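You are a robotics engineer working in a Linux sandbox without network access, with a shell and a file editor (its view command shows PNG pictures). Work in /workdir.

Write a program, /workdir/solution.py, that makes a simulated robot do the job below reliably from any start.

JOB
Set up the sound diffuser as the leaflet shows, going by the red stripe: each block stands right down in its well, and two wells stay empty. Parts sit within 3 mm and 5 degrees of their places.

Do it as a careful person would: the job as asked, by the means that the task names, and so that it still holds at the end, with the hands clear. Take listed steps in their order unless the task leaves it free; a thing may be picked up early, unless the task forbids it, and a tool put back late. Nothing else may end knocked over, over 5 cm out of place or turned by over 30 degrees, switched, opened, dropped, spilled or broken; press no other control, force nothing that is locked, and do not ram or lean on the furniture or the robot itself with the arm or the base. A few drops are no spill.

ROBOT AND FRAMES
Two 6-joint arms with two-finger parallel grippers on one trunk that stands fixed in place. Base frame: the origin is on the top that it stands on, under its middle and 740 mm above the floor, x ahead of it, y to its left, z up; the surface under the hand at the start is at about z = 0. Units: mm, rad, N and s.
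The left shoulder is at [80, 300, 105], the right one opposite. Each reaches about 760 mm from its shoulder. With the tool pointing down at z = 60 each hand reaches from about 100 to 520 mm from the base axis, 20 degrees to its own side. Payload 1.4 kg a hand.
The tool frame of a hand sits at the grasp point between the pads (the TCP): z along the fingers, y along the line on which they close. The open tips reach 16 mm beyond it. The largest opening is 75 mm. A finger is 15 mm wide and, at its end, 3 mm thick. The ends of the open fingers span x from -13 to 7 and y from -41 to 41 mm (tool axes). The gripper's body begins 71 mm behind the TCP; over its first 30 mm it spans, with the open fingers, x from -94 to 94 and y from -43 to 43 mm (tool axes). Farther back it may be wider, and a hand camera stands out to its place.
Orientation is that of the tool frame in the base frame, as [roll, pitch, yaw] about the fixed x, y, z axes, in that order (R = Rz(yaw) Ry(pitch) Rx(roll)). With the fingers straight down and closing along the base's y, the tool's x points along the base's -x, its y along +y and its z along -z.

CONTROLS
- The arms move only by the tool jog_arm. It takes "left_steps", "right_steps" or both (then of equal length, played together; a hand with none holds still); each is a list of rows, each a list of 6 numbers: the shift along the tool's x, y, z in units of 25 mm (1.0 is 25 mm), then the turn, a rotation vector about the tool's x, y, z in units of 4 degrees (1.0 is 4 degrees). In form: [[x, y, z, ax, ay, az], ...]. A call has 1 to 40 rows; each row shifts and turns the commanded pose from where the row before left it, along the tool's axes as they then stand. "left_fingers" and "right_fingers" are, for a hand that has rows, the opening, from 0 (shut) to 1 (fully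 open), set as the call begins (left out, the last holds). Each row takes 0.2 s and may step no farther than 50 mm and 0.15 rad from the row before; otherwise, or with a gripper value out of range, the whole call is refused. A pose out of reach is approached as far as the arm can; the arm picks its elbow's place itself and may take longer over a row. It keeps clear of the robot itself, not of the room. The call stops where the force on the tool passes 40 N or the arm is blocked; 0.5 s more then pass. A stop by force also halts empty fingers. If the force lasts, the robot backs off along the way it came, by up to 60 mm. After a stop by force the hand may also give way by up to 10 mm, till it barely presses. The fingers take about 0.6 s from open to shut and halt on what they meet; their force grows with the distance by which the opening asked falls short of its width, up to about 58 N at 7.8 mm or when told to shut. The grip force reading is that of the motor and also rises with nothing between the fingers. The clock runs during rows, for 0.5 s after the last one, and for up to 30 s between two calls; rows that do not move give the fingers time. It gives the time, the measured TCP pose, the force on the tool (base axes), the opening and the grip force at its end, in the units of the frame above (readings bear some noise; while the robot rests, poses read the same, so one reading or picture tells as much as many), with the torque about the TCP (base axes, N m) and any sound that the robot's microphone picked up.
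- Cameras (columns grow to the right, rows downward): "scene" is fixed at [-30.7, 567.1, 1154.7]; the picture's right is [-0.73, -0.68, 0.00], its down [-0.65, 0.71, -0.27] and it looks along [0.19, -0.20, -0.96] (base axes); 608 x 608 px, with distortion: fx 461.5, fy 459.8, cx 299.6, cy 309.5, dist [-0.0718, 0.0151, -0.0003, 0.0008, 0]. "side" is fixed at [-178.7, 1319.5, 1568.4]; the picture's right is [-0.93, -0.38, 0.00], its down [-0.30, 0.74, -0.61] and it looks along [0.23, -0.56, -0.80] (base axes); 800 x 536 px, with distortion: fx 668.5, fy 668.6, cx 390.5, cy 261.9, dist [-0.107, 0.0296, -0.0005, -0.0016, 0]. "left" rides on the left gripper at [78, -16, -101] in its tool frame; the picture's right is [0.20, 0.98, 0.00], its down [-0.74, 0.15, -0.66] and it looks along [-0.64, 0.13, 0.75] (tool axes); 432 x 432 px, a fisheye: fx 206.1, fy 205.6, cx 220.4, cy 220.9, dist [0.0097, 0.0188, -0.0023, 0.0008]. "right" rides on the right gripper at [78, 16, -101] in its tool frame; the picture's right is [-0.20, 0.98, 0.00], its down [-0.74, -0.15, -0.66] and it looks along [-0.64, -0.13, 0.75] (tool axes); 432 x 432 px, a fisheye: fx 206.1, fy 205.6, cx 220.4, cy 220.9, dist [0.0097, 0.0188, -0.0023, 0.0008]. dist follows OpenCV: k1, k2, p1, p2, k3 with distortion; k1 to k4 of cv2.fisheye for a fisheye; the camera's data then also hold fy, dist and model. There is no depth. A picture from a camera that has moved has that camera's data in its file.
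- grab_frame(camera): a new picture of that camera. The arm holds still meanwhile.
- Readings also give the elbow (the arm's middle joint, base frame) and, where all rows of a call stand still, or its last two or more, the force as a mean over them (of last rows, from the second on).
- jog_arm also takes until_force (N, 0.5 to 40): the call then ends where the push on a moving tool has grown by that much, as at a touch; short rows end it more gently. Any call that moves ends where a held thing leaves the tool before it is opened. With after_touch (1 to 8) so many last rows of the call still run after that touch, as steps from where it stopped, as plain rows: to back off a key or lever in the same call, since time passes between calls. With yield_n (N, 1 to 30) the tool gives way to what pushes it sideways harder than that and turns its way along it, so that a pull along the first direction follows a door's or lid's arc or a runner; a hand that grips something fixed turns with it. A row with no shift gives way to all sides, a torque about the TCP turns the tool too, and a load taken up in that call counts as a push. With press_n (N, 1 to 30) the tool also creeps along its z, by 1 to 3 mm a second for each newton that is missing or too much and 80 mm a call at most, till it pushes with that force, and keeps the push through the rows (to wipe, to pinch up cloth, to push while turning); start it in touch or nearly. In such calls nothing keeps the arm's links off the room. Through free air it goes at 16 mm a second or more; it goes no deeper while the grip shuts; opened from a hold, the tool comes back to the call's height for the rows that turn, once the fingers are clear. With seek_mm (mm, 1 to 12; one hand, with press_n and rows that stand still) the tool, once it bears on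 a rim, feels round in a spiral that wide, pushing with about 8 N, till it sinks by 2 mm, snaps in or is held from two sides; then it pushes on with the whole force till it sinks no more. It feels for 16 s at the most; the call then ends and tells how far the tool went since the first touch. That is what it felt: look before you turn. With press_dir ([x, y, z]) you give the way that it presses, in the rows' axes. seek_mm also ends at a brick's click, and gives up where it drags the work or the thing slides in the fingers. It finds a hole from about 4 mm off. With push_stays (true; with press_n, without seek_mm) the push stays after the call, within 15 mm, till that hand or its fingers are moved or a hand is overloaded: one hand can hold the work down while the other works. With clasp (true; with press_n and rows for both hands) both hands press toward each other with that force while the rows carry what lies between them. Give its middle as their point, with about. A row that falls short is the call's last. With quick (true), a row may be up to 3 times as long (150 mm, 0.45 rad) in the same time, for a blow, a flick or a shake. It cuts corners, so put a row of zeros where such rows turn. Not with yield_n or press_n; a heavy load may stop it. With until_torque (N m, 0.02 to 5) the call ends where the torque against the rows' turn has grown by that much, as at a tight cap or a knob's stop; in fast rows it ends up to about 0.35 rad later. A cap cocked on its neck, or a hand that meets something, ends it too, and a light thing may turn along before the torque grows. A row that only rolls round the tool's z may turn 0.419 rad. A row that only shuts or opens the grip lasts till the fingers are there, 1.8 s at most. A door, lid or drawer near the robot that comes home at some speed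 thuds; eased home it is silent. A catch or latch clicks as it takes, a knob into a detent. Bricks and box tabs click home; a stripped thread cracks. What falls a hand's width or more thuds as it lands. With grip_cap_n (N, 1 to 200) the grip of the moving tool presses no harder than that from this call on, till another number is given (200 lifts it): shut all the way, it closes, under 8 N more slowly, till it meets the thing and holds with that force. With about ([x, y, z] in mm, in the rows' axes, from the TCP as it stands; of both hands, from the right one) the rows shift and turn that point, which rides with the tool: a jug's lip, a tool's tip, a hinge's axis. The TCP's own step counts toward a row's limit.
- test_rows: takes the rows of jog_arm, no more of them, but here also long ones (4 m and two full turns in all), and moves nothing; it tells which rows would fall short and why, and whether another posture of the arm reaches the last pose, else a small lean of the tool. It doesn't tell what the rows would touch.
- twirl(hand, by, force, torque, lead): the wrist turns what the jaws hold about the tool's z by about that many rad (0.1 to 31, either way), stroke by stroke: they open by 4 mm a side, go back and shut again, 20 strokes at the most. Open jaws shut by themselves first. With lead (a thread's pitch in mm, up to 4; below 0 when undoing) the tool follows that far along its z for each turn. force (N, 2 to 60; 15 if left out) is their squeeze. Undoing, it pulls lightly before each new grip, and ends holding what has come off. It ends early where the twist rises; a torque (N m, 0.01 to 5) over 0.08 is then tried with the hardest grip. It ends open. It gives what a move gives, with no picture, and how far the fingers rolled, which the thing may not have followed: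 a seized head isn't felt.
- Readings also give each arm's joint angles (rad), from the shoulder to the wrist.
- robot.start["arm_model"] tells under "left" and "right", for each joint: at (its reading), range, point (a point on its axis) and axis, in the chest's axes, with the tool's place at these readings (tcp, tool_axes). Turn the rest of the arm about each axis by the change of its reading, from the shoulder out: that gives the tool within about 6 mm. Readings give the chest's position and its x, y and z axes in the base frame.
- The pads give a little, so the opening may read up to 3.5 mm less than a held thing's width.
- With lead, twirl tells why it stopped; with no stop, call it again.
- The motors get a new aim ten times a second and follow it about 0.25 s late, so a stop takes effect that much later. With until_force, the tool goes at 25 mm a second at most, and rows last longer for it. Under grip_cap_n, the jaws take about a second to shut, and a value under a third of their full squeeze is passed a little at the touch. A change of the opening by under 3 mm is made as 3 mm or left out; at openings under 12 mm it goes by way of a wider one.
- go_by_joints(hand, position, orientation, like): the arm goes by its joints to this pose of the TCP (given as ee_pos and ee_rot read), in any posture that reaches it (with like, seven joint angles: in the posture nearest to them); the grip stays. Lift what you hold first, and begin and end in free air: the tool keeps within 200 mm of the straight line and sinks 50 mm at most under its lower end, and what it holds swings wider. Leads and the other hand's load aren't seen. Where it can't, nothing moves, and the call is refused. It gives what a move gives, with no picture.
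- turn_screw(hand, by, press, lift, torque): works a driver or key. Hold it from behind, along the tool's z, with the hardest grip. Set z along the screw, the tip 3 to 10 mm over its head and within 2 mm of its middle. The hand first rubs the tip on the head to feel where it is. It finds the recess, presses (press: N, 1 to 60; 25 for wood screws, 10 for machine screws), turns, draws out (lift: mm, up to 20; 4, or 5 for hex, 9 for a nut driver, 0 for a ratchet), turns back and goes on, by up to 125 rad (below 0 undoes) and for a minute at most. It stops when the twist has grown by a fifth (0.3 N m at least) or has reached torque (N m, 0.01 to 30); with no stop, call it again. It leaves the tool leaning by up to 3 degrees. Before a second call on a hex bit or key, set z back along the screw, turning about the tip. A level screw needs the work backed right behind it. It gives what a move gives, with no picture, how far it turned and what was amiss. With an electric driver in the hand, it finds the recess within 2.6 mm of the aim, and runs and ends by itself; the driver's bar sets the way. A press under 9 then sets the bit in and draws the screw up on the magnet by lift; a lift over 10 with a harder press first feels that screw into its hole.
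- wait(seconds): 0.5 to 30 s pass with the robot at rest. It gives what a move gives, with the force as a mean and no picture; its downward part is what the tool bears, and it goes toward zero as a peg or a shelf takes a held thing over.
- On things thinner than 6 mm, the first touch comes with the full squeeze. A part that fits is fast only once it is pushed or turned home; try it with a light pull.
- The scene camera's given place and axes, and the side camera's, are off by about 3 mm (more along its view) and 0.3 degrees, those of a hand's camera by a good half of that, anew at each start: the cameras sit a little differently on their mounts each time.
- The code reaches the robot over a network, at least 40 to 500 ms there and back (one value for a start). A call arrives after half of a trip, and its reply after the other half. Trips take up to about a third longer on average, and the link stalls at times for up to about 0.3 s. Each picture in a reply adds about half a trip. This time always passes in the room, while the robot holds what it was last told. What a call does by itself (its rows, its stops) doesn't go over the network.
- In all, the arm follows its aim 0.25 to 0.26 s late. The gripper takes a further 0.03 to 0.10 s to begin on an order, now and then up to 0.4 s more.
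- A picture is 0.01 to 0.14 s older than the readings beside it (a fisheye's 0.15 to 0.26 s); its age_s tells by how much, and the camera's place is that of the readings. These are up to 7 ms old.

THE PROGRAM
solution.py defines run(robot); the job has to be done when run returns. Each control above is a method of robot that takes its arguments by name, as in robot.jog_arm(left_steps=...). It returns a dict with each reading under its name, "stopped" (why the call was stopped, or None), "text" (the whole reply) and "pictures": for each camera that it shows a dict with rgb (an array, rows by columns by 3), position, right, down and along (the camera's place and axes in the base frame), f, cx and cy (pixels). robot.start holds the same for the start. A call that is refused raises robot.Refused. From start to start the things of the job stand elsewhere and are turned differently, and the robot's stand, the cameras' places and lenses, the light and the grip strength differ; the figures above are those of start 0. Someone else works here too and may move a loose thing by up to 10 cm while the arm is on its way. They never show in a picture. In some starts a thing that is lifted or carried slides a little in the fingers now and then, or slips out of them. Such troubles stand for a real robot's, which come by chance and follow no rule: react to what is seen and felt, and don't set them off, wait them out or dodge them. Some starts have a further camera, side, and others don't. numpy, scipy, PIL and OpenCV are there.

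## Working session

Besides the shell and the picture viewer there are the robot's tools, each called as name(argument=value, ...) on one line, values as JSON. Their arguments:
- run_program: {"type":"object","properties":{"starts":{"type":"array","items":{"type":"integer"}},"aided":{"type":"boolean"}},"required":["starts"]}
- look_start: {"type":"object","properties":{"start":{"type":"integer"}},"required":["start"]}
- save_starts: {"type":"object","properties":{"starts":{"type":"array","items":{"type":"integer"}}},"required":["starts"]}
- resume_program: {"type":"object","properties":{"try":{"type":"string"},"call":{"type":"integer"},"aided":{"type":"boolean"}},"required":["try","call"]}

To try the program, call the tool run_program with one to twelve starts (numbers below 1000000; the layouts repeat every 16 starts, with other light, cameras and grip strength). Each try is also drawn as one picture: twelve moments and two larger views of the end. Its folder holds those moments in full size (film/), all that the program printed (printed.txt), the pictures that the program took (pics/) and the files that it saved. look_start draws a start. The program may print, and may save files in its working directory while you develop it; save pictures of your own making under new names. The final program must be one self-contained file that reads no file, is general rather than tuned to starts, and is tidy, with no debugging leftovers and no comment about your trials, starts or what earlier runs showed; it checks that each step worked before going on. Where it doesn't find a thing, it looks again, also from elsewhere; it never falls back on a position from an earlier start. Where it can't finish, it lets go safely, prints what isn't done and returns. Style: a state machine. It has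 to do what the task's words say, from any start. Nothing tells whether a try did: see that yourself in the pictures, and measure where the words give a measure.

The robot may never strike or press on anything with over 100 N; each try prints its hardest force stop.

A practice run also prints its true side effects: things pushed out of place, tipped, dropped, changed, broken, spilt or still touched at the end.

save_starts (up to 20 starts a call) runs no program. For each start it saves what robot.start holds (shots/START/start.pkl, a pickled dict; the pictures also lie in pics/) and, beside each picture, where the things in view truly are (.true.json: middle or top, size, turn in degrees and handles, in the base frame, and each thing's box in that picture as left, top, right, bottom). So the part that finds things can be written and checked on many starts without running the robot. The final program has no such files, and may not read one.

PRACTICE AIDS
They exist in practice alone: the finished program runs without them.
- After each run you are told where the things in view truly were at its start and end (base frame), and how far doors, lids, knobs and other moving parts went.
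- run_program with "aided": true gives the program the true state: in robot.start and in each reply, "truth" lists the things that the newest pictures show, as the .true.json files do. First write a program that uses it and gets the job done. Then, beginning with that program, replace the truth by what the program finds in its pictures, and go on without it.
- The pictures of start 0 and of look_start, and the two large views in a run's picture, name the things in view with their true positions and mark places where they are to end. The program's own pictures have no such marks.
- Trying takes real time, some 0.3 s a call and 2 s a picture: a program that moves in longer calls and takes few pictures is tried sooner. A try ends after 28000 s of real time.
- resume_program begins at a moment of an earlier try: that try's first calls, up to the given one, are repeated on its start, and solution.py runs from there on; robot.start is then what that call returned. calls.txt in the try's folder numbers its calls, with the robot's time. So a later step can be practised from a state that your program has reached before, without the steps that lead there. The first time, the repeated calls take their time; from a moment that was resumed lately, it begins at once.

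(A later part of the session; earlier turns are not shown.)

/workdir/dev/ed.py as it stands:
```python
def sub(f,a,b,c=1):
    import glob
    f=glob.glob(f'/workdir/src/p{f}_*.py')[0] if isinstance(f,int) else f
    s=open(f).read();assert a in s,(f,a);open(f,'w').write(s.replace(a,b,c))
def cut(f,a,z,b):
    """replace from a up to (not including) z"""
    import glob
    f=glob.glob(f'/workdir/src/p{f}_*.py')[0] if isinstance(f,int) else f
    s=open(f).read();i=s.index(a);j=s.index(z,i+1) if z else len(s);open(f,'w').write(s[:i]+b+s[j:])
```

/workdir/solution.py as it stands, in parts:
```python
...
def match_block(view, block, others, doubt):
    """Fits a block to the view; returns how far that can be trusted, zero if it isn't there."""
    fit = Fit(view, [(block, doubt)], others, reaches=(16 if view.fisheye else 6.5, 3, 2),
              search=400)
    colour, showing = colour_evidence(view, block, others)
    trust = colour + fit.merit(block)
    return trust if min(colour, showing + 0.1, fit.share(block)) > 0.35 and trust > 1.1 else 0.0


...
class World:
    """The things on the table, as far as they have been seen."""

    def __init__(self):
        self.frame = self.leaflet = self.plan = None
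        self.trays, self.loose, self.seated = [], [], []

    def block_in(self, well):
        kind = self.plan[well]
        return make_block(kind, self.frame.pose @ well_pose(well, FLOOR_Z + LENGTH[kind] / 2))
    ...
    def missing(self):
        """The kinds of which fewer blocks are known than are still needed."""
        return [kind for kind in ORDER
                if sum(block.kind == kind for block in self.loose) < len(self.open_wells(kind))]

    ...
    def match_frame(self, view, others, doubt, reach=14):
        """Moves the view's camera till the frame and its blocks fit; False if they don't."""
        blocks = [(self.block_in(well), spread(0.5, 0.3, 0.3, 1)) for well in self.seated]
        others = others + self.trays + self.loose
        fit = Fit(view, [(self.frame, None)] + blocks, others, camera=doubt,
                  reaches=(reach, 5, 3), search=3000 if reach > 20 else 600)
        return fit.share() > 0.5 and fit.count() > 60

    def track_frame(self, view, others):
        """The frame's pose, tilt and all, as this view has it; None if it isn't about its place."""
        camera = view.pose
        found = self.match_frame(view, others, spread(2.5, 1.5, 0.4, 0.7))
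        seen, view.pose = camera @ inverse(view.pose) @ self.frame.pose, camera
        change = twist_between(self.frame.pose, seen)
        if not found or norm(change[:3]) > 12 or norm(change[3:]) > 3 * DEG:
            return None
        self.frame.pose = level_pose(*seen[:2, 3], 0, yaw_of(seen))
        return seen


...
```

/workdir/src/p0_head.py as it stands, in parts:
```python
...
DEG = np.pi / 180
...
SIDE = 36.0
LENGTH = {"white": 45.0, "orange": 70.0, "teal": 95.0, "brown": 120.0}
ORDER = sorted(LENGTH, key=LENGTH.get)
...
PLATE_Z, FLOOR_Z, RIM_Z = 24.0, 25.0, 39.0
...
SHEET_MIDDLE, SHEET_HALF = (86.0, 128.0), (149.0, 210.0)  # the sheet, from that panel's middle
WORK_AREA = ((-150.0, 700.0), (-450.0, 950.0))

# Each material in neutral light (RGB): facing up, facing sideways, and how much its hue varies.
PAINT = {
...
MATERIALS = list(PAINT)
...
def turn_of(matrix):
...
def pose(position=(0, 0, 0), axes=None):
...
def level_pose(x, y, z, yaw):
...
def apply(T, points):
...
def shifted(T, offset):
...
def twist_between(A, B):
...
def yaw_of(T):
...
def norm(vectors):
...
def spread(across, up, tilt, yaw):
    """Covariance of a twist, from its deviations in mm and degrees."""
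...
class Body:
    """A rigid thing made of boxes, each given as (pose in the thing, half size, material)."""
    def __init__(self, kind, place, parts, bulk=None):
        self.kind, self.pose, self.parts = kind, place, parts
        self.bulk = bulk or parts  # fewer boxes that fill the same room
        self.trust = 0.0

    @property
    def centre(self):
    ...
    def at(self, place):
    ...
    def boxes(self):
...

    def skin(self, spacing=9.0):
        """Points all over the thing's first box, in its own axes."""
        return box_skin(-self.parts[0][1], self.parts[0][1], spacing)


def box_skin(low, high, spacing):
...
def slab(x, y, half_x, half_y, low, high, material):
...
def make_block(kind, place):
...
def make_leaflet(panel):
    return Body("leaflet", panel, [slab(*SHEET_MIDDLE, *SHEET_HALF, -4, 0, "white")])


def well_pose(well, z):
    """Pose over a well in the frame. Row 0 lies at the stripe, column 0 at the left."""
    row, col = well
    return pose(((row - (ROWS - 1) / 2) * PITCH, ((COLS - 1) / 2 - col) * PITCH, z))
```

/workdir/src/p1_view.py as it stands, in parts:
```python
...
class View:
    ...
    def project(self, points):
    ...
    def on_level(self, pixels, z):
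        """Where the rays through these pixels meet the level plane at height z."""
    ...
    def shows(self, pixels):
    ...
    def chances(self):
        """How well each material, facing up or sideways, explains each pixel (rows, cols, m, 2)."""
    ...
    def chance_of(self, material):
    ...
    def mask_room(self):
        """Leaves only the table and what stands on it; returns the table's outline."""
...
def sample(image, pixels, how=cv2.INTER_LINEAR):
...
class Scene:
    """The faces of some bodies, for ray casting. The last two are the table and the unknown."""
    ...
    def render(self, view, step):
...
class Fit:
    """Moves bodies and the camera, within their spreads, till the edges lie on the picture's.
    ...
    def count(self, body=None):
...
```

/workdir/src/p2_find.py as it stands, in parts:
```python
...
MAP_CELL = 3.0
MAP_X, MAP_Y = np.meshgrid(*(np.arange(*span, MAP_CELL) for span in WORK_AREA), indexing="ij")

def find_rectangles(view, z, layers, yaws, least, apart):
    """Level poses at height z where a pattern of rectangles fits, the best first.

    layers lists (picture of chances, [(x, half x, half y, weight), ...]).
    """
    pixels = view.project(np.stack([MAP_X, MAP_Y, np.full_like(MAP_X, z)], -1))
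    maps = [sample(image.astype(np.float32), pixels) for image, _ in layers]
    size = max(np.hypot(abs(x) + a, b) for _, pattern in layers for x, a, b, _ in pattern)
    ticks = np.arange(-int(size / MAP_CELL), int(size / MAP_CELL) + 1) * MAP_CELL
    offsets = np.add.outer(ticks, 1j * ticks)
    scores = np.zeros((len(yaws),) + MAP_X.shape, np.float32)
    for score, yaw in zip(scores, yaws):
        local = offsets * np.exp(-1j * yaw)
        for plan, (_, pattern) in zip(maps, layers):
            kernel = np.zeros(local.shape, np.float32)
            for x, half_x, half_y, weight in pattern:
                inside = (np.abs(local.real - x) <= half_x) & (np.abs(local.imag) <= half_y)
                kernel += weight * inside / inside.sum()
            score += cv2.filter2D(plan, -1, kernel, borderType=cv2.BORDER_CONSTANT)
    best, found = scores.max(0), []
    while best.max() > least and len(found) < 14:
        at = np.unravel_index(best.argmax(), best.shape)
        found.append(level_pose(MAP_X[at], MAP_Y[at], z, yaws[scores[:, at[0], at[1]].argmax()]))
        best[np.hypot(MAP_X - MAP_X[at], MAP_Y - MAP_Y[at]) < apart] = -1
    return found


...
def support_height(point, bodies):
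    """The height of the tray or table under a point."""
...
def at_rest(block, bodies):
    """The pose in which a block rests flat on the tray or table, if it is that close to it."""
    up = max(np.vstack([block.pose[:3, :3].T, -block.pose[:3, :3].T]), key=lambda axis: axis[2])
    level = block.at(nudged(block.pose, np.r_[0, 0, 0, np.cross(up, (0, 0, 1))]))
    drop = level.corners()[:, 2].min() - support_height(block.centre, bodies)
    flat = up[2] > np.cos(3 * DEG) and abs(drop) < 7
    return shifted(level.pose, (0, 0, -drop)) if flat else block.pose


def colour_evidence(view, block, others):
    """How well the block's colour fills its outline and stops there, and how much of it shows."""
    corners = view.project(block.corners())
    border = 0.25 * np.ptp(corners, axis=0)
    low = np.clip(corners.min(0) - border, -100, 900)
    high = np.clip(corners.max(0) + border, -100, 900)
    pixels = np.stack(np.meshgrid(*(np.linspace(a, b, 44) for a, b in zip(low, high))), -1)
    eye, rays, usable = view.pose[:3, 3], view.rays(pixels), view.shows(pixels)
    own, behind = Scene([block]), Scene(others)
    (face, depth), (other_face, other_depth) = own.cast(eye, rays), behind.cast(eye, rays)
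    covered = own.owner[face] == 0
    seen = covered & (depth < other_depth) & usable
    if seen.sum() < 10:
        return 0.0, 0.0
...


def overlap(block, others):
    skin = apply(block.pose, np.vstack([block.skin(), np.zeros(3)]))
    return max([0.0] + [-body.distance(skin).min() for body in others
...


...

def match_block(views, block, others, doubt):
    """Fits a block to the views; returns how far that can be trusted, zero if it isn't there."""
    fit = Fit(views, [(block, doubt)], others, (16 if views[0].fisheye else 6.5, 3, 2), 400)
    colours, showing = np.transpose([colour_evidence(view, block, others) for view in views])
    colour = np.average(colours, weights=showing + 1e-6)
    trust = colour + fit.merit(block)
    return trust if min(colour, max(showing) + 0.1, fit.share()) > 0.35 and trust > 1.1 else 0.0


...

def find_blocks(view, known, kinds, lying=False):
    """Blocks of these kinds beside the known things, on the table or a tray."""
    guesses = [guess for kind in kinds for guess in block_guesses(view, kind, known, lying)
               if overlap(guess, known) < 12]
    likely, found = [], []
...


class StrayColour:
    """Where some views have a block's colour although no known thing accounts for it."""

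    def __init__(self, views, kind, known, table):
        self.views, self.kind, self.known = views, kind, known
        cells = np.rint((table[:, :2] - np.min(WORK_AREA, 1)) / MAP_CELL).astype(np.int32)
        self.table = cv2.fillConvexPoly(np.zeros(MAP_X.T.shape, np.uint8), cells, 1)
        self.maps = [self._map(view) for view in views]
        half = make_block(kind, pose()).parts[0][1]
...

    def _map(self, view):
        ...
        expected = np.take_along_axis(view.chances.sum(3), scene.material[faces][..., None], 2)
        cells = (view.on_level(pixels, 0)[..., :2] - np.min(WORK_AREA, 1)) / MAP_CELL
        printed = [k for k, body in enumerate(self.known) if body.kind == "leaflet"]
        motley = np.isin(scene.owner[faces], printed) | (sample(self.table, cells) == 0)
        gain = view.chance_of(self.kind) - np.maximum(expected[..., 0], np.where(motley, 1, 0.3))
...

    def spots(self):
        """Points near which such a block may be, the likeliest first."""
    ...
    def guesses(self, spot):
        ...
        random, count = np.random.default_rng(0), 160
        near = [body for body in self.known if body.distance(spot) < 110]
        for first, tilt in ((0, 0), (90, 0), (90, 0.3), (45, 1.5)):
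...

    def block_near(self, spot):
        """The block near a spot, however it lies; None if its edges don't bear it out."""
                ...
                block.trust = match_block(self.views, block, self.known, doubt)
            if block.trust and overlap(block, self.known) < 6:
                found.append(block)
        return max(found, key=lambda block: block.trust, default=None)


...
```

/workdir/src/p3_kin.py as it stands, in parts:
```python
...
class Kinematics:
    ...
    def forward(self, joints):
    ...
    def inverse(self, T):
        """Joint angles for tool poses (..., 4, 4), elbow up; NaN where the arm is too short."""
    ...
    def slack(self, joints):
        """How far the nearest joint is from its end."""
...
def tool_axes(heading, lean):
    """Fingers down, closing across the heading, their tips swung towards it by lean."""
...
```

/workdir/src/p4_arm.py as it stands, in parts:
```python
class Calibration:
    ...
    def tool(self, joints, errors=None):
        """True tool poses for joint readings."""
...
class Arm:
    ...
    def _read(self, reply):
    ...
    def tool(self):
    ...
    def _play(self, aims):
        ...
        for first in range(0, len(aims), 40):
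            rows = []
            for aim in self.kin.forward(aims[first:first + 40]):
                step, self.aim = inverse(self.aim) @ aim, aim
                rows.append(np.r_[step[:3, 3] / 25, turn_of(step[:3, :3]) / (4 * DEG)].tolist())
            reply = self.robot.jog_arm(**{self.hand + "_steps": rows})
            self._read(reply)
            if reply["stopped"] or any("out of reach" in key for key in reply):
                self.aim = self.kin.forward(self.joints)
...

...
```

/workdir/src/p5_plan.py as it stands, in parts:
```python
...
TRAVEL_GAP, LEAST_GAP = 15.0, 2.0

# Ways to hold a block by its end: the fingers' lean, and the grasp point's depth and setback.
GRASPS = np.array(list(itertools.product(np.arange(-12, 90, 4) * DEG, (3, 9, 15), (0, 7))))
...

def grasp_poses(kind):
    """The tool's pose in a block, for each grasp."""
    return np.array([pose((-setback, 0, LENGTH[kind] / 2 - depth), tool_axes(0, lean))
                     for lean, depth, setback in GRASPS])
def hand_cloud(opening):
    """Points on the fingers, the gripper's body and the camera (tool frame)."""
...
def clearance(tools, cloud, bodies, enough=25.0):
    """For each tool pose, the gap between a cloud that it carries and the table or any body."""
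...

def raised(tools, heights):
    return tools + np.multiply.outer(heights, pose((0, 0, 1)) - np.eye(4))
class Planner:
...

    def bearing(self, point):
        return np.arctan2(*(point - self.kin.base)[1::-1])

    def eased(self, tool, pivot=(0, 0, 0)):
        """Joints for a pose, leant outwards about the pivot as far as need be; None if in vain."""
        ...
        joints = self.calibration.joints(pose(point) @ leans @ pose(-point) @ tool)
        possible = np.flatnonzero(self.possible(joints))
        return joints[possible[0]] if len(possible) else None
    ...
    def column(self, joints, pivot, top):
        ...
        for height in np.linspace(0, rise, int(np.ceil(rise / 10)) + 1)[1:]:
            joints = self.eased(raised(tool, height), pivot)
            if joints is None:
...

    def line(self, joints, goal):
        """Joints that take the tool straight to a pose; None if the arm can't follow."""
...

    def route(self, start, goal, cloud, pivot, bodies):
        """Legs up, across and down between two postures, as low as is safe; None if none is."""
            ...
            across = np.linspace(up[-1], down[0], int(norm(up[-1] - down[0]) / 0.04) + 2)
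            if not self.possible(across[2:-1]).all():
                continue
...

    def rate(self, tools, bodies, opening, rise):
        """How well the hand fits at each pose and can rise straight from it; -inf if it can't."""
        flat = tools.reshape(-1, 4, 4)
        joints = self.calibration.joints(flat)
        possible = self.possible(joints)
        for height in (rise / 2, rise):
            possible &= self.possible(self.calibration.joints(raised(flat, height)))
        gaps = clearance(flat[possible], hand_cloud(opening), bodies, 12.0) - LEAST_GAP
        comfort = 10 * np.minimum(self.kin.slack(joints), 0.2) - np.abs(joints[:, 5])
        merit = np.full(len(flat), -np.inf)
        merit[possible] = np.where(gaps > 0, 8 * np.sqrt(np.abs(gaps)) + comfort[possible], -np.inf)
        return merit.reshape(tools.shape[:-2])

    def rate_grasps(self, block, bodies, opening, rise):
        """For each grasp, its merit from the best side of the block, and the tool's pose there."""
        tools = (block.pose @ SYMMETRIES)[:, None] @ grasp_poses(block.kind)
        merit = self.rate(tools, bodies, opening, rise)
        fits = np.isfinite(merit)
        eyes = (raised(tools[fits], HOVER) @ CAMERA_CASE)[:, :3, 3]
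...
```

View /workdir/v/a.png

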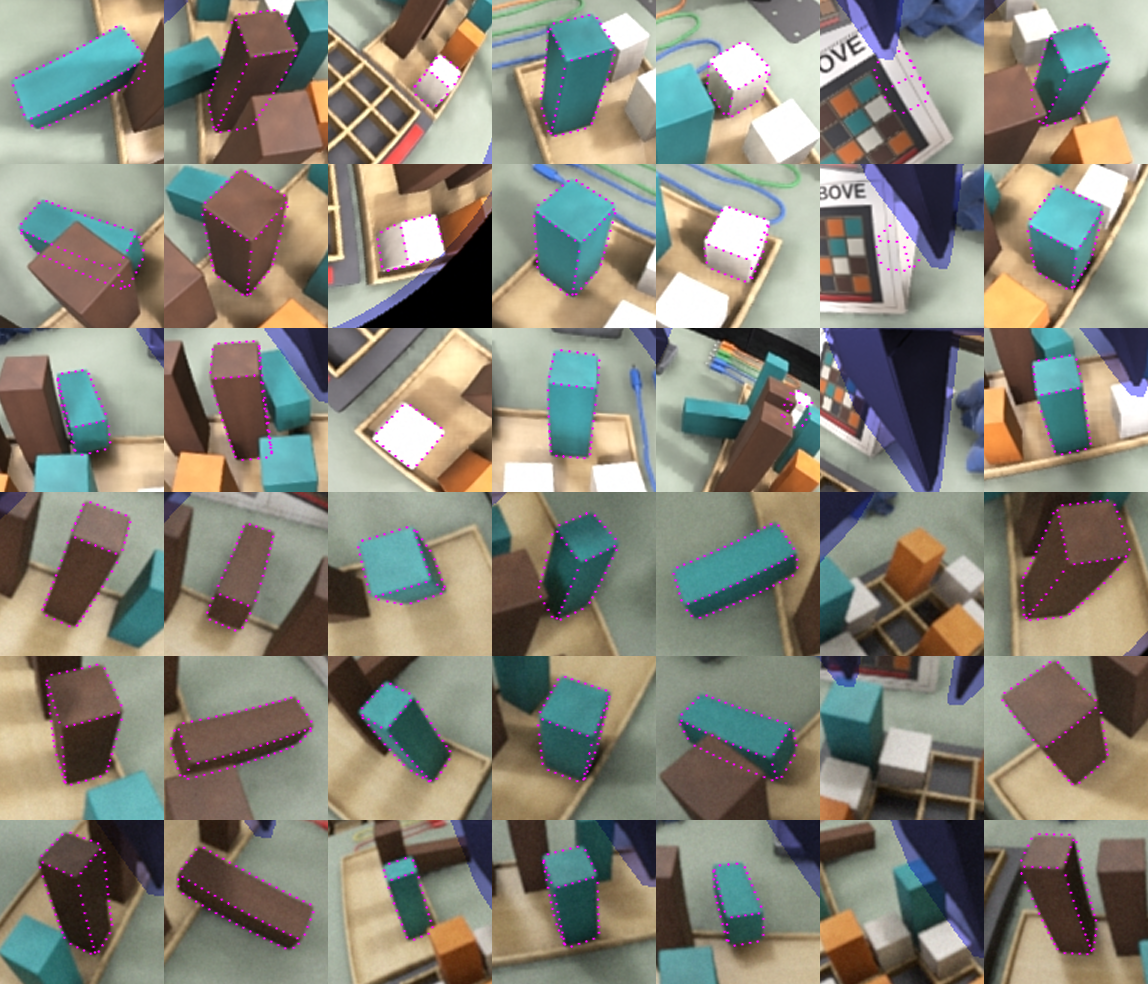

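View /workdir/v/019_start15.png

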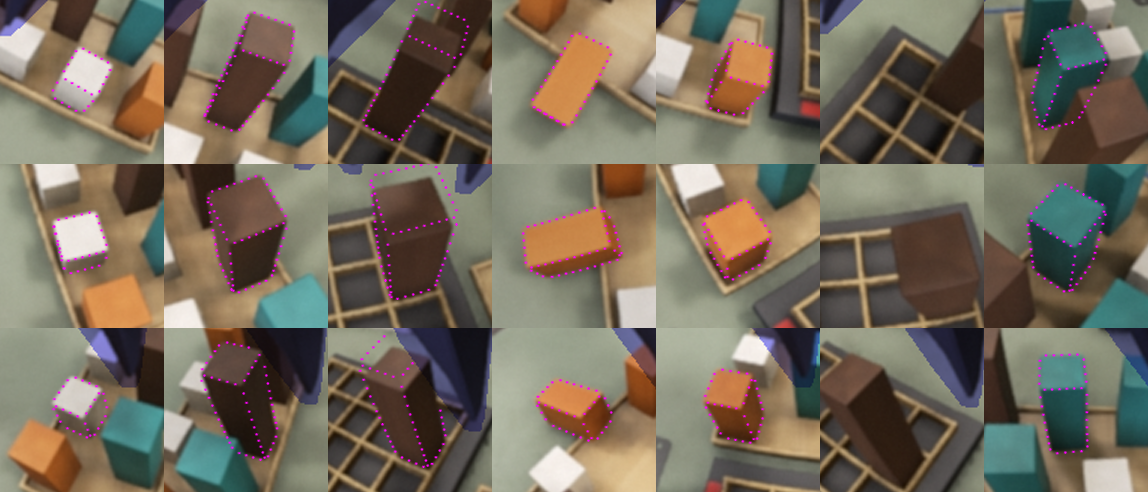

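```bash
cd /workdir && python3 - <<'E'
exec(open('/workdir/dev/ed.py').read())
sub(0,'''WORK_AREA = ((-150.0, 700.0), (-450.0, 950.0))
''','''WORK_AREA = ((-150.0, 700.0), (-450.0, 950.0))
UNKNOWN_HEIGHT = 125.0  # allowed for things that haven't been measured
''')
sub(0,'''    return Body("leaflet", panel, [slab(*SHEET_MIDDLE, *SHEET_HALF, -4, 0, "white")])
''','''    sheet, with_stand = (slab(*SHEET_MIDDLE, *SHEET_HALF, back, 0, "white") for back in (-4, -40))
    return Body("leaflet", panel, [sheet], [with_stand])
''')
sub(0,'''def well_pose(''','''UNKNOWN = Body("unknown", pose(), [slab(0, 0, 2000, 2000, 0, UNKNOWN_HEIGHT, "table")])


def well_pose(''')
sub(0,'''    def skin(self, spacing=9.0):
        """Points all over the thing's first box, in its own axes."""
        return box_skin(-self.parts[0][1], self.parts[0][1], spacing)
''','''    def skin(self):
        """Points all over the thing's first box."""
        T, half, _ = self.boxes()[0]
        return apply(T, box_skin(-half, half, 9))
''')
sub(2,"skin = apply(block.pose, np.vstack([block.skin(), np.zeros(3)]))","skin = np.vstack([block.skin(), block.centre])")
sub(2,'''

def find_rectangles(''','''

def to_map(view, image, z=0.0):
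    """An image that goes with a view, laid out on the level plane at height z."""
    pixels = view.project(np.stack([MAP_X, MAP_Y, np.full_like(MAP_X, z)], -1))
    return sample(image.astype(np.float32), pixels)


def map_cells(points):
    return ((np.asarray(points)[..., :2] - np.min(WORK_AREA, 1)) / MAP_CELL)[..., ::-1]


def find_rectangles(''')
sub(2,'''    pixels = view.project(np.stack([MAP_X, MAP_Y, np.full_like(MAP_X, z)], -1))
    maps = [sample(image.astype(np.float32), pixels) for image, _ in layers]
''','''    maps = [to_map(view, image, z) for image, _ in layers]
''')
sub(2,'''"""The pose in which a block rests flat on the tray or table, if it is that close to it."""''','''"""The pose in which a block rests flat on the tray or table; None if it is far from that."""''')
sub(2,"if flat else block.pose","if flat else None")
cut(2,"def colour_evidence(","    corners = view.project",'''def colour_evidence(views, block, others):
    """How well the block's colour fills its outline and stops there, and how much of it shows."""
    colours, showing = np.transpose([colour_in_view(view, block, others) for view in views])
    return np.average(colours, weights=showing + 1e-6), showing.max()


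def colour_in_view(view, block, others):
''')
sub(2,'''    colours, showing = np.transpose([colour_evidence(view, block, others) for view in views])
    colour = np.average(colours, weights=showing + 1e-6)
''','''    colour, showing = colour_evidence(views, block, others)
''')
sub(2,"max(showing) + 0.1","showing + 0.1")
sub(2,"colour_evidence(view, ","colour_evidence([view], ",9)
cut(2,"LYING = ","def match_block",'''def standing_guesses(view, kind, known):
    top, side = np.moveaxis(view.chances[:, :, MATERIALS.index(kind)], -1, 0)
    scene = Scene([body for body in known if body.kind in (kind, "leaflet")])
    taken = (scene.owner[scene.render(view, 2)] >= 0).astype(np.uint8)
    tops = (top + 0.25 * side) * (cv2.resize(taken, top.shape[::-1]) == 0)
    pattern = [(0, SIDE / 2, SIDE / 2, 1.4), (0, SIDE / 2 + 9, SIDE / 2 + 9, -1.0)]
    yaws = np.arange(0, 90, 15) * DEG
    for face in find_rectangles(view, LENGTH[kind] + 3, [(tops, pattern)], yaws, 0.25, 25):
        z = support_height(face[:3, 3], known) + LENGTH[kind] / 2
        yield make_block(kind, level_pose(*face[:2, 3], z, yaw_of(face)))


''')
cut(2,"def find_blocks(","               if overlap(guess, known)",'''def find_standing(view, known):
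    """Blocks that stand beside the known things, on the table or a tray."""
    guesses = [guess for kind in ORDER for guess in standing_guesses(view, kind, known)
''')
cut(2,"        self.views, self.kind, self.known = views","        self.maps = ",'''        self.views, self.kind, self.known, self.table = views, kind, known, table
        self.solids = [Body(body.kind, body.pose, body.bulk[:1]) for body in known]
''')
sub(2,'''        cells = (view.on_level(pixels, 0)[..., :2] - np.min(WORK_AREA, 1)) / MAP_CELL
''','')
sub(2,"(sample(self.table, cells) == 0)","~self.table.bears(view.on_level(pixels, 0))")
sub(2,"near = [body for body in self.known if","near = [body for body in self.solids if")
sub(2,'''            if block.trust and overlap(block, self.known) < 6:
''','''            skin = block.skin()
            gap = min([skin[:, 2].min()] + [body.distance(skin).min() for body in self.known])
            if block.trust > 1.3 and gap < 12 and overlap(block, self.solids) < 6:
''')
sub(2,'''class StrayColour:''','''class Table:
    """The table's top and the clutter on it, as an obstacle.

    How tall the clutter is isn't known, so it counts as something to shun, but never as a touch.
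    """

    def __init__(self, view):
        self.view = view
        outline = np.rint(map_cells(view.mask_room())).astype(np.int32)
        self.top = cv2.fillConvexPoly(np.zeros(MAP_X.shape, np.uint8), outline, 1)
        self.bare = ndimage.median_filter(view.chance_of("table") > 0.4, 3)
        self.note_clutter([])

    def _room(self, image):
        return np.float32(MAP_CELL * ndimage.distance_transform_edt(to_map(self.view, image) < 0.5))

    def note_clutter(self, known):
        """Takes all that the view shows beside the known things for clutter."""
        scene = Scene(known)
        explained = scene.owner[scene.render(self.view, 1)] >= 0
        other = ~(self.bare | ndimage.binary_dilation(explained, iterations=4))
        self.free_room = self._room(other)
        self.hand_room = self._room(ndimage.binary_opening(other & self.view.usable, iterations=3))

    def bears(self, points):
        return sample(self.top, map_cells(points)) > 0

    def room_at(self, point):
        """How far from a point the table is seen to be free of clutter."""
        return sample(self.free_room * self.top, map_cells(point))

    def corners(self):
        return UNKNOWN.corners()

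    def distance(self, points):
        aside = sample(self.hand_room, map_cells(points))
        return np.maximum(np.maximum(aside, UNKNOWN.distance(points)), 6)


class StrayColour:''')

# ---- arm
sub(4,'''            rows = []
            for aim in self.kin.forward(aims[first:first + 40]):
                step, self.aim = inverse(self.aim) @ aim, aim
                rows.append(np.r_[step[:3, 3] / 25, turn_of(step[:3, :3]) / (4 * DEG)].tolist())
            reply = self.robot.jog_arm(**{self.hand + "_steps": rows})
            self._read(reply)
''','''            poses = [self.aim, *self.kin.forward(aims[first:first + 40])]
            steps = [inverse(a) @ b for a, b in zip(poses, poses[1:])]
            rows = [np.r_[T[:3, 3] / 25, turn_of(T[:3, :3]) / (4 * DEG)].tolist() for T in steps]
            try:
                reply = self.robot.jog_arm(**{self.hand + "_steps": rows})
            except self.robot.Refused:
                return False
            self._read(reply)
            self.aim = poses[-1]
''')

# ---- planner
cut(5,"# Ways to hold","def grasp_poses",'''# Ways to hold a block, by its end or from its side: the fingers' lean from its axis, the grasp
# point's depth below its end, and that point's setback from the axis.
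GRASPS = np.array([*itertools.product(range(-28, 90, 4), (3, 9, 15), (0, 7)),
                   *itertools.product(range(40, 91, 5), (18, 30, 60), (7, 13, 19)),
                   *itertools.product(range(-85, -39, 5), (18, 30, 60), (-7, -13, -19))]
                  ) * (DEG, 1, 1)
GRASP_MERIT = (0.1 * np.minimum(GRASPS[:, 1] - 15, 0) - 0.015 * np.square(GRASPS[:, 2])
               - np.minimum(12 * np.square(GRASPS[:, 0] - 10 * DEG), 8))


''')
sub(5,"np.array([pose((-setback, 0, LENGTH[kind] / 2 - depth), tool_axes(0, lean))","np.array([pose((-setback, 0, max(0, LENGTH[kind] / 2 - depth)), tool_axes(0, lean))")
cut(5,"def raised(","    def bearing(",'''def raised(tools, height):
    """Tool poses drawn back from a grasp: upwards, but along the faces that the fingers hold."""
    across = tools[..., :3, 1]
    up = (0, 0, 1) - across * across[..., 2:]
    out = tools.copy()
    out[..., :3, 3] += height * up / (norm(up)[..., None] + 1e-9)
    return out


class Planner:
    """Finds grasps and clear paths for an arm. Merits are zero at best and -inf if impossible."""

    def __init__(self, calibration):
        self.calibration, self.kin = calibration, calibration.kin
        self.failures = []  # tool poses that have been tried in vain

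    def possible(self, joints, spare=1.0):
        """Whether the joints are in their ranges and the hand camera is clear of the arm."""
        frames = self.kin.frames(np.nan_to_num(joints))
        camera, shoulder, elbow = (
            frames[..., link, :3, :3] @ point + frames[..., link, :3, 3] for link, point in
            ((5, apply(self.kin.tool, self.calibration.mount[:3, 3])),
             (1, self.kin.points[1]), (1, self.kin.points[2])))
        clear = self.kin.slack(joints) > 0.01 + 0.03 * spare
        for end, least in ((self.kin.base, 77.0), (elbow, 53.0)):
            link, offset = end - shoulder, camera - shoulder
            share = np.clip((offset * link).sum(-1) / (link * link).sum(-1), 0, 1)
            clear &= norm(offset - share[..., None] * link) > least + 5 * spare
        return clear & (joints[..., 2] < 2.7 - 0.05 * spare)

''')
sub(5,"def eased(self, tool, pivot=(0, 0, 0)):","def eased(self, tool, pivot=(0, 0, 0), spare=1.0):")
sub(5,"np.flatnonzero(self.possible(joints))","np.flatnonzero(self.possible(joints, spare))")
sub(5,"joints = self.eased(raised(tool, height), pivot)","joints = self.eased(shifted(tool, (0, 0, height)), pivot, 0.5)")
sub(5,"if not self.possible(across[2:-1]).all():","if not self.possible(across[2:-1], 0).all():")
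cut(5,"    def line(","    def route(",'''    def line(self, joints, goal, pivot):
        """Joints that take the pivot straight to where a pose has it; None if the arm can't."""
        way = apply(self.calibration.tool(joints), pivot) - apply(goal, pivot)
        path = [self.eased(shifted(goal, share * way), pivot, 0)
                for share in np.linspace(1, 0, int(norm(way) / 6) + 2)[1:]]
        return None if any(step is None for step in path) else np.array([joints] + path)

''')
cut(5,"    def rate(self","    def rate_grasps",'''    def rate(self, tools, bodies, opening, rise):
        """The merit of each pose: how well the hand fits there and can rise straight from it."""
        flat = tools.reshape(-1, 4, 4)
        merit, joints = np.full(len(flat), -np.inf), self.calibration.joints(flat)
        possible = self.possible(joints) & self.possible(self.calibration.joints(raised(flat, 25)))
        flat, joints = flat[possible], joints[possible]
        gaps = clearance(flat, hand_cloud(opening), bodies, LEAST_GAP + 10) - LEAST_GAP
        flaws = 25 - 8 * np.sqrt(np.abs(gaps)) + np.abs(joints[:, 5])
        flaws += 10 * np.maximum(0.2 - self.kin.slack(joints), 0)
        for height in np.linspace(25, rise, 5)[1:]:
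            flaws += 3 * ~self.possible(self.calibration.joints(raised(flat, height)))
        for failure in self.failures:
            change = (flat - failure) / (0.5, 0.5, 0.5, 30)
            flaws += 10 * np.exp(-np.square(change).sum((1, 2)))
        merit[possible] = np.where(gaps > 0, -flaws, -np.inf)
        return merit.reshape(tools.shape[:-2])

''')
E
cat > src/p6_world.py <<'E'


# ---------------------------------------------------------------- what stands where

class World:
    """The things on the table, as far as they have been seen."""

    def __init__(self):
        self.table = self.frame = self.leaflet = None
        self.plan, self.trays, self.loose, self.seated = {}, [], [], []

    def block_in(self, well):
        kind = self.plan[well]
        return make_block(kind, self.frame.pose @ well_pose(well, FLOOR_Z + LENGTH[kind] / 2))

    def bodies(self, but=None):
        things = [self.frame, self.leaflet] + self.trays + self.loose
        return ([thing for thing in things if thing is not None and thing is not but]
                + [self.block_in(well) for well in self.seated if well != but])

    def obstacles(self, but=None):
        return self.bodies(but) + [self.table]

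    def open_wells(self, kind):
        return [well for well in self.plan if self.plan[well] == kind and well not in self.seated]

    def due(self):
        """The kind of block that the leaflet's current step is about; None after the last."""
        return next((kind for kind in ORDER if self.open_wells(kind)), None)

    def missing(self, in_hand=()):
        """The kinds of which fewer blocks are known than are still needed."""
        kinds = [block.kind for block in [*self.loose, *in_hand]]
        return [kind for kind in ORDER if kinds.count(kind) < len(self.open_wells(kind))]

    def astray(self):
        """The loose blocks that lie over the wells, the uppermost first."""
        return sorted((block for block in self.loose
                       if self.frame.distance(block.skin() * (1, 1, 0) + (0, 0, RIM_Z)).min() < 1),
                      key=lambda block: -block.centre[2])

    def rise(self, well):
        """How far a block has to rise from its well to be clear of all round it."""
        return 14 + max([RIM_Z - FLOOR_Z] + [LENGTH[self.plan[other]] for other in self.seated
                                             if 0 < norm(np.subtract(other, well)) < 1.5])

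    def near(self, point, reach):
        return [block for block in self.loose if norm((block.centre - point)[:2]) < reach]

    def confirm(self, views, blocks):
        """Refits those of these blocks that the views show and forgets those that are gone.

        Returns the ones that fit, and those whose colour is there but whose edges aren't.
        """
        fitting, doubtful = [], []
        for block in sorted(blocks, key=lambda b: norm(b.centre - views[0].pose[:3, 3])):
            others = self.bodies(but=block)
            colour, showing = colour_evidence(views, block, others)
            if showing < 0.5:
                continue
            rest = at_rest(block, self.trays)
            seen = block.at(block.pose if rest is None else rest)
            doubt = spread(2, 1.5, 2, 3) if rest is None else spread(3, 0.8, 0.3, 4)
            trust = match_block(views, seen, others, doubt)
            if trust:
                block.pose, block.trust, block.seen_close = seen.pose, trust, True
                fitting.append(block)
            elif colour < 0.3:
                self.loose.remove(block)
            else:
                doubtful.append(block)
        return fitting, doubtful

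    def take_stock(self, view):
        """Brings the standing blocks up to date with a view."""
        def near(block):
            return not view.fisheye or norm(block.centre - view.pose[:3, 3]) < 380

        for block in self.confirm([view], list(filter(near, self.loose)))[1]:
            if not block.seen_close:
                self.loose.remove(block)
        for block in filter(near, find_standing(view, self.bodies())):
            block.seen_close = view.fisheye
            self.loose.append(block)
        self.loose.sort(key=lambda block: -block.trust - block.seen_close)
        self.loose = [block for kind in ORDER for block in
                      [b for b in self.loose if b.kind == kind][:len(self.open_wells(kind))]]

    def stray(self, views, kind):
        return StrayColour(views, kind, self.bodies(), self.table)

    def examine(self, views, point):
        """Brings the blocks round a point up to date, however they lie; returns those found."""
        found, doubtful = self.confirm(views, self.near(point, 200))
        self.loose = [block for block in self.loose if block not in doubtful]
        while True:
            strays = [self.stray(views, kind) for kind in self.missing()]
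            finds = [stray.block_near(spot) for stray in strays
                     for spot in [s for s in stray.spots() if norm((s - point)[:2]) < 220][:3]]
            block = max(filter(None, finds), key=lambda find: find.trust, default=None)
            if block is None:
                break
            wells = [w for w in self.open_wells(block.kind) if block.offset(self.block_in(w)) < 5]
            self.seated += wells
            self.loose += [] if wells else [block]
            found.append(block)
        for block in doubtful:
            if block.kind in self.missing() and overlap(block, self.bodies()) < 6:
                self.loose.append(block)
        return found

    def check_seats(self, views, wells):
        """Counts those wells as open again whose blocks are seen not to be right down in them."""
        for well in list(wells):
            block, others = self.block_in(well), self.bodies(but=well)
            colour, showing = colour_evidence(views, block, others)
            in_place = match_block(views, self.block_in(well), others, spread(0.5, 0.3, 0.3, 1))
            elsewhere = match_block(views, block, others, spread(2, 6, 4, 3))
            moved = elsewhere > max(1.3, in_place + 0.15) and block.offset(self.block_in(well)) > 5
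            if moved or showing > 0.3 and colour < 0.1:
                self.seated.remove(well)

    def find_frame(self, view, others):
        blocks = [block.at(inverse(self.frame.pose) @ block.pose)
                  for block in map(self.block_in, self.seated)]
        frame = find_frame(view, blocks, others)
        self.frame = frame or self.frame
        return frame is not None

    def match_frame(self, view, others=(), doubt=spread(2.5, 1.5, 0.4, 0.7), reach=14):
        """Moves the view's camera till the frame and its blocks fit; False if they don't."""
        blocks = [(self.block_in(well), spread(0.5, 0.3, 0.3, 1)) for well in self.seated]
        fit = Fit([view], [(self.frame, None)] + blocks, [*others, *self.trays, *self.loose],
                  (reach, 5, 3), 3000 if reach > 20 else 600, camera=doubt)
        return fit.share() > 0.5 and fit.count() > 60

    def track_frame(self, view, others=()):
        """The frame's pose, tilt and all, as this view has it; None if it isn't about its place.

        The view's camera is then set where it stands relative to the frame.
        """
        camera = view.pose
        found = self.match_frame(view, others)
        seen, view.pose = camera @ inverse(view.pose) @ self.frame.pose, camera
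        change = twist_between(self.frame.pose, seen)
        if not found or norm(change[:3]) > 12 or norm(change[3:]) > 3 * DEG:
            return None
        self.frame.pose = level_pose(*seen[:2, 3], 0, yaw_of(seen))
        view.pose = self.frame.pose @ inverse(seen) @ camera
        return seen
E
python3 - <<'E'
exec(open('/workdir/dev/ed.py').read())
sub(0,"        self.trust = 0.0\n","        self.trust, self.seen_close = 0.0, False\n")
sub(6,"def match_frame(self, view, others=(), doubt=spread(2.5, 1.5, 0.4, 0.7), reach=14):","def match_frame(self, view, others, doubt, reach):")
sub(6,"found = self.match_frame(view, others)","found = self.match_frame(view, others, spread(2.5, 1.5, 0.4, 0.7), 14)")
E
```

```text
(no output)
```

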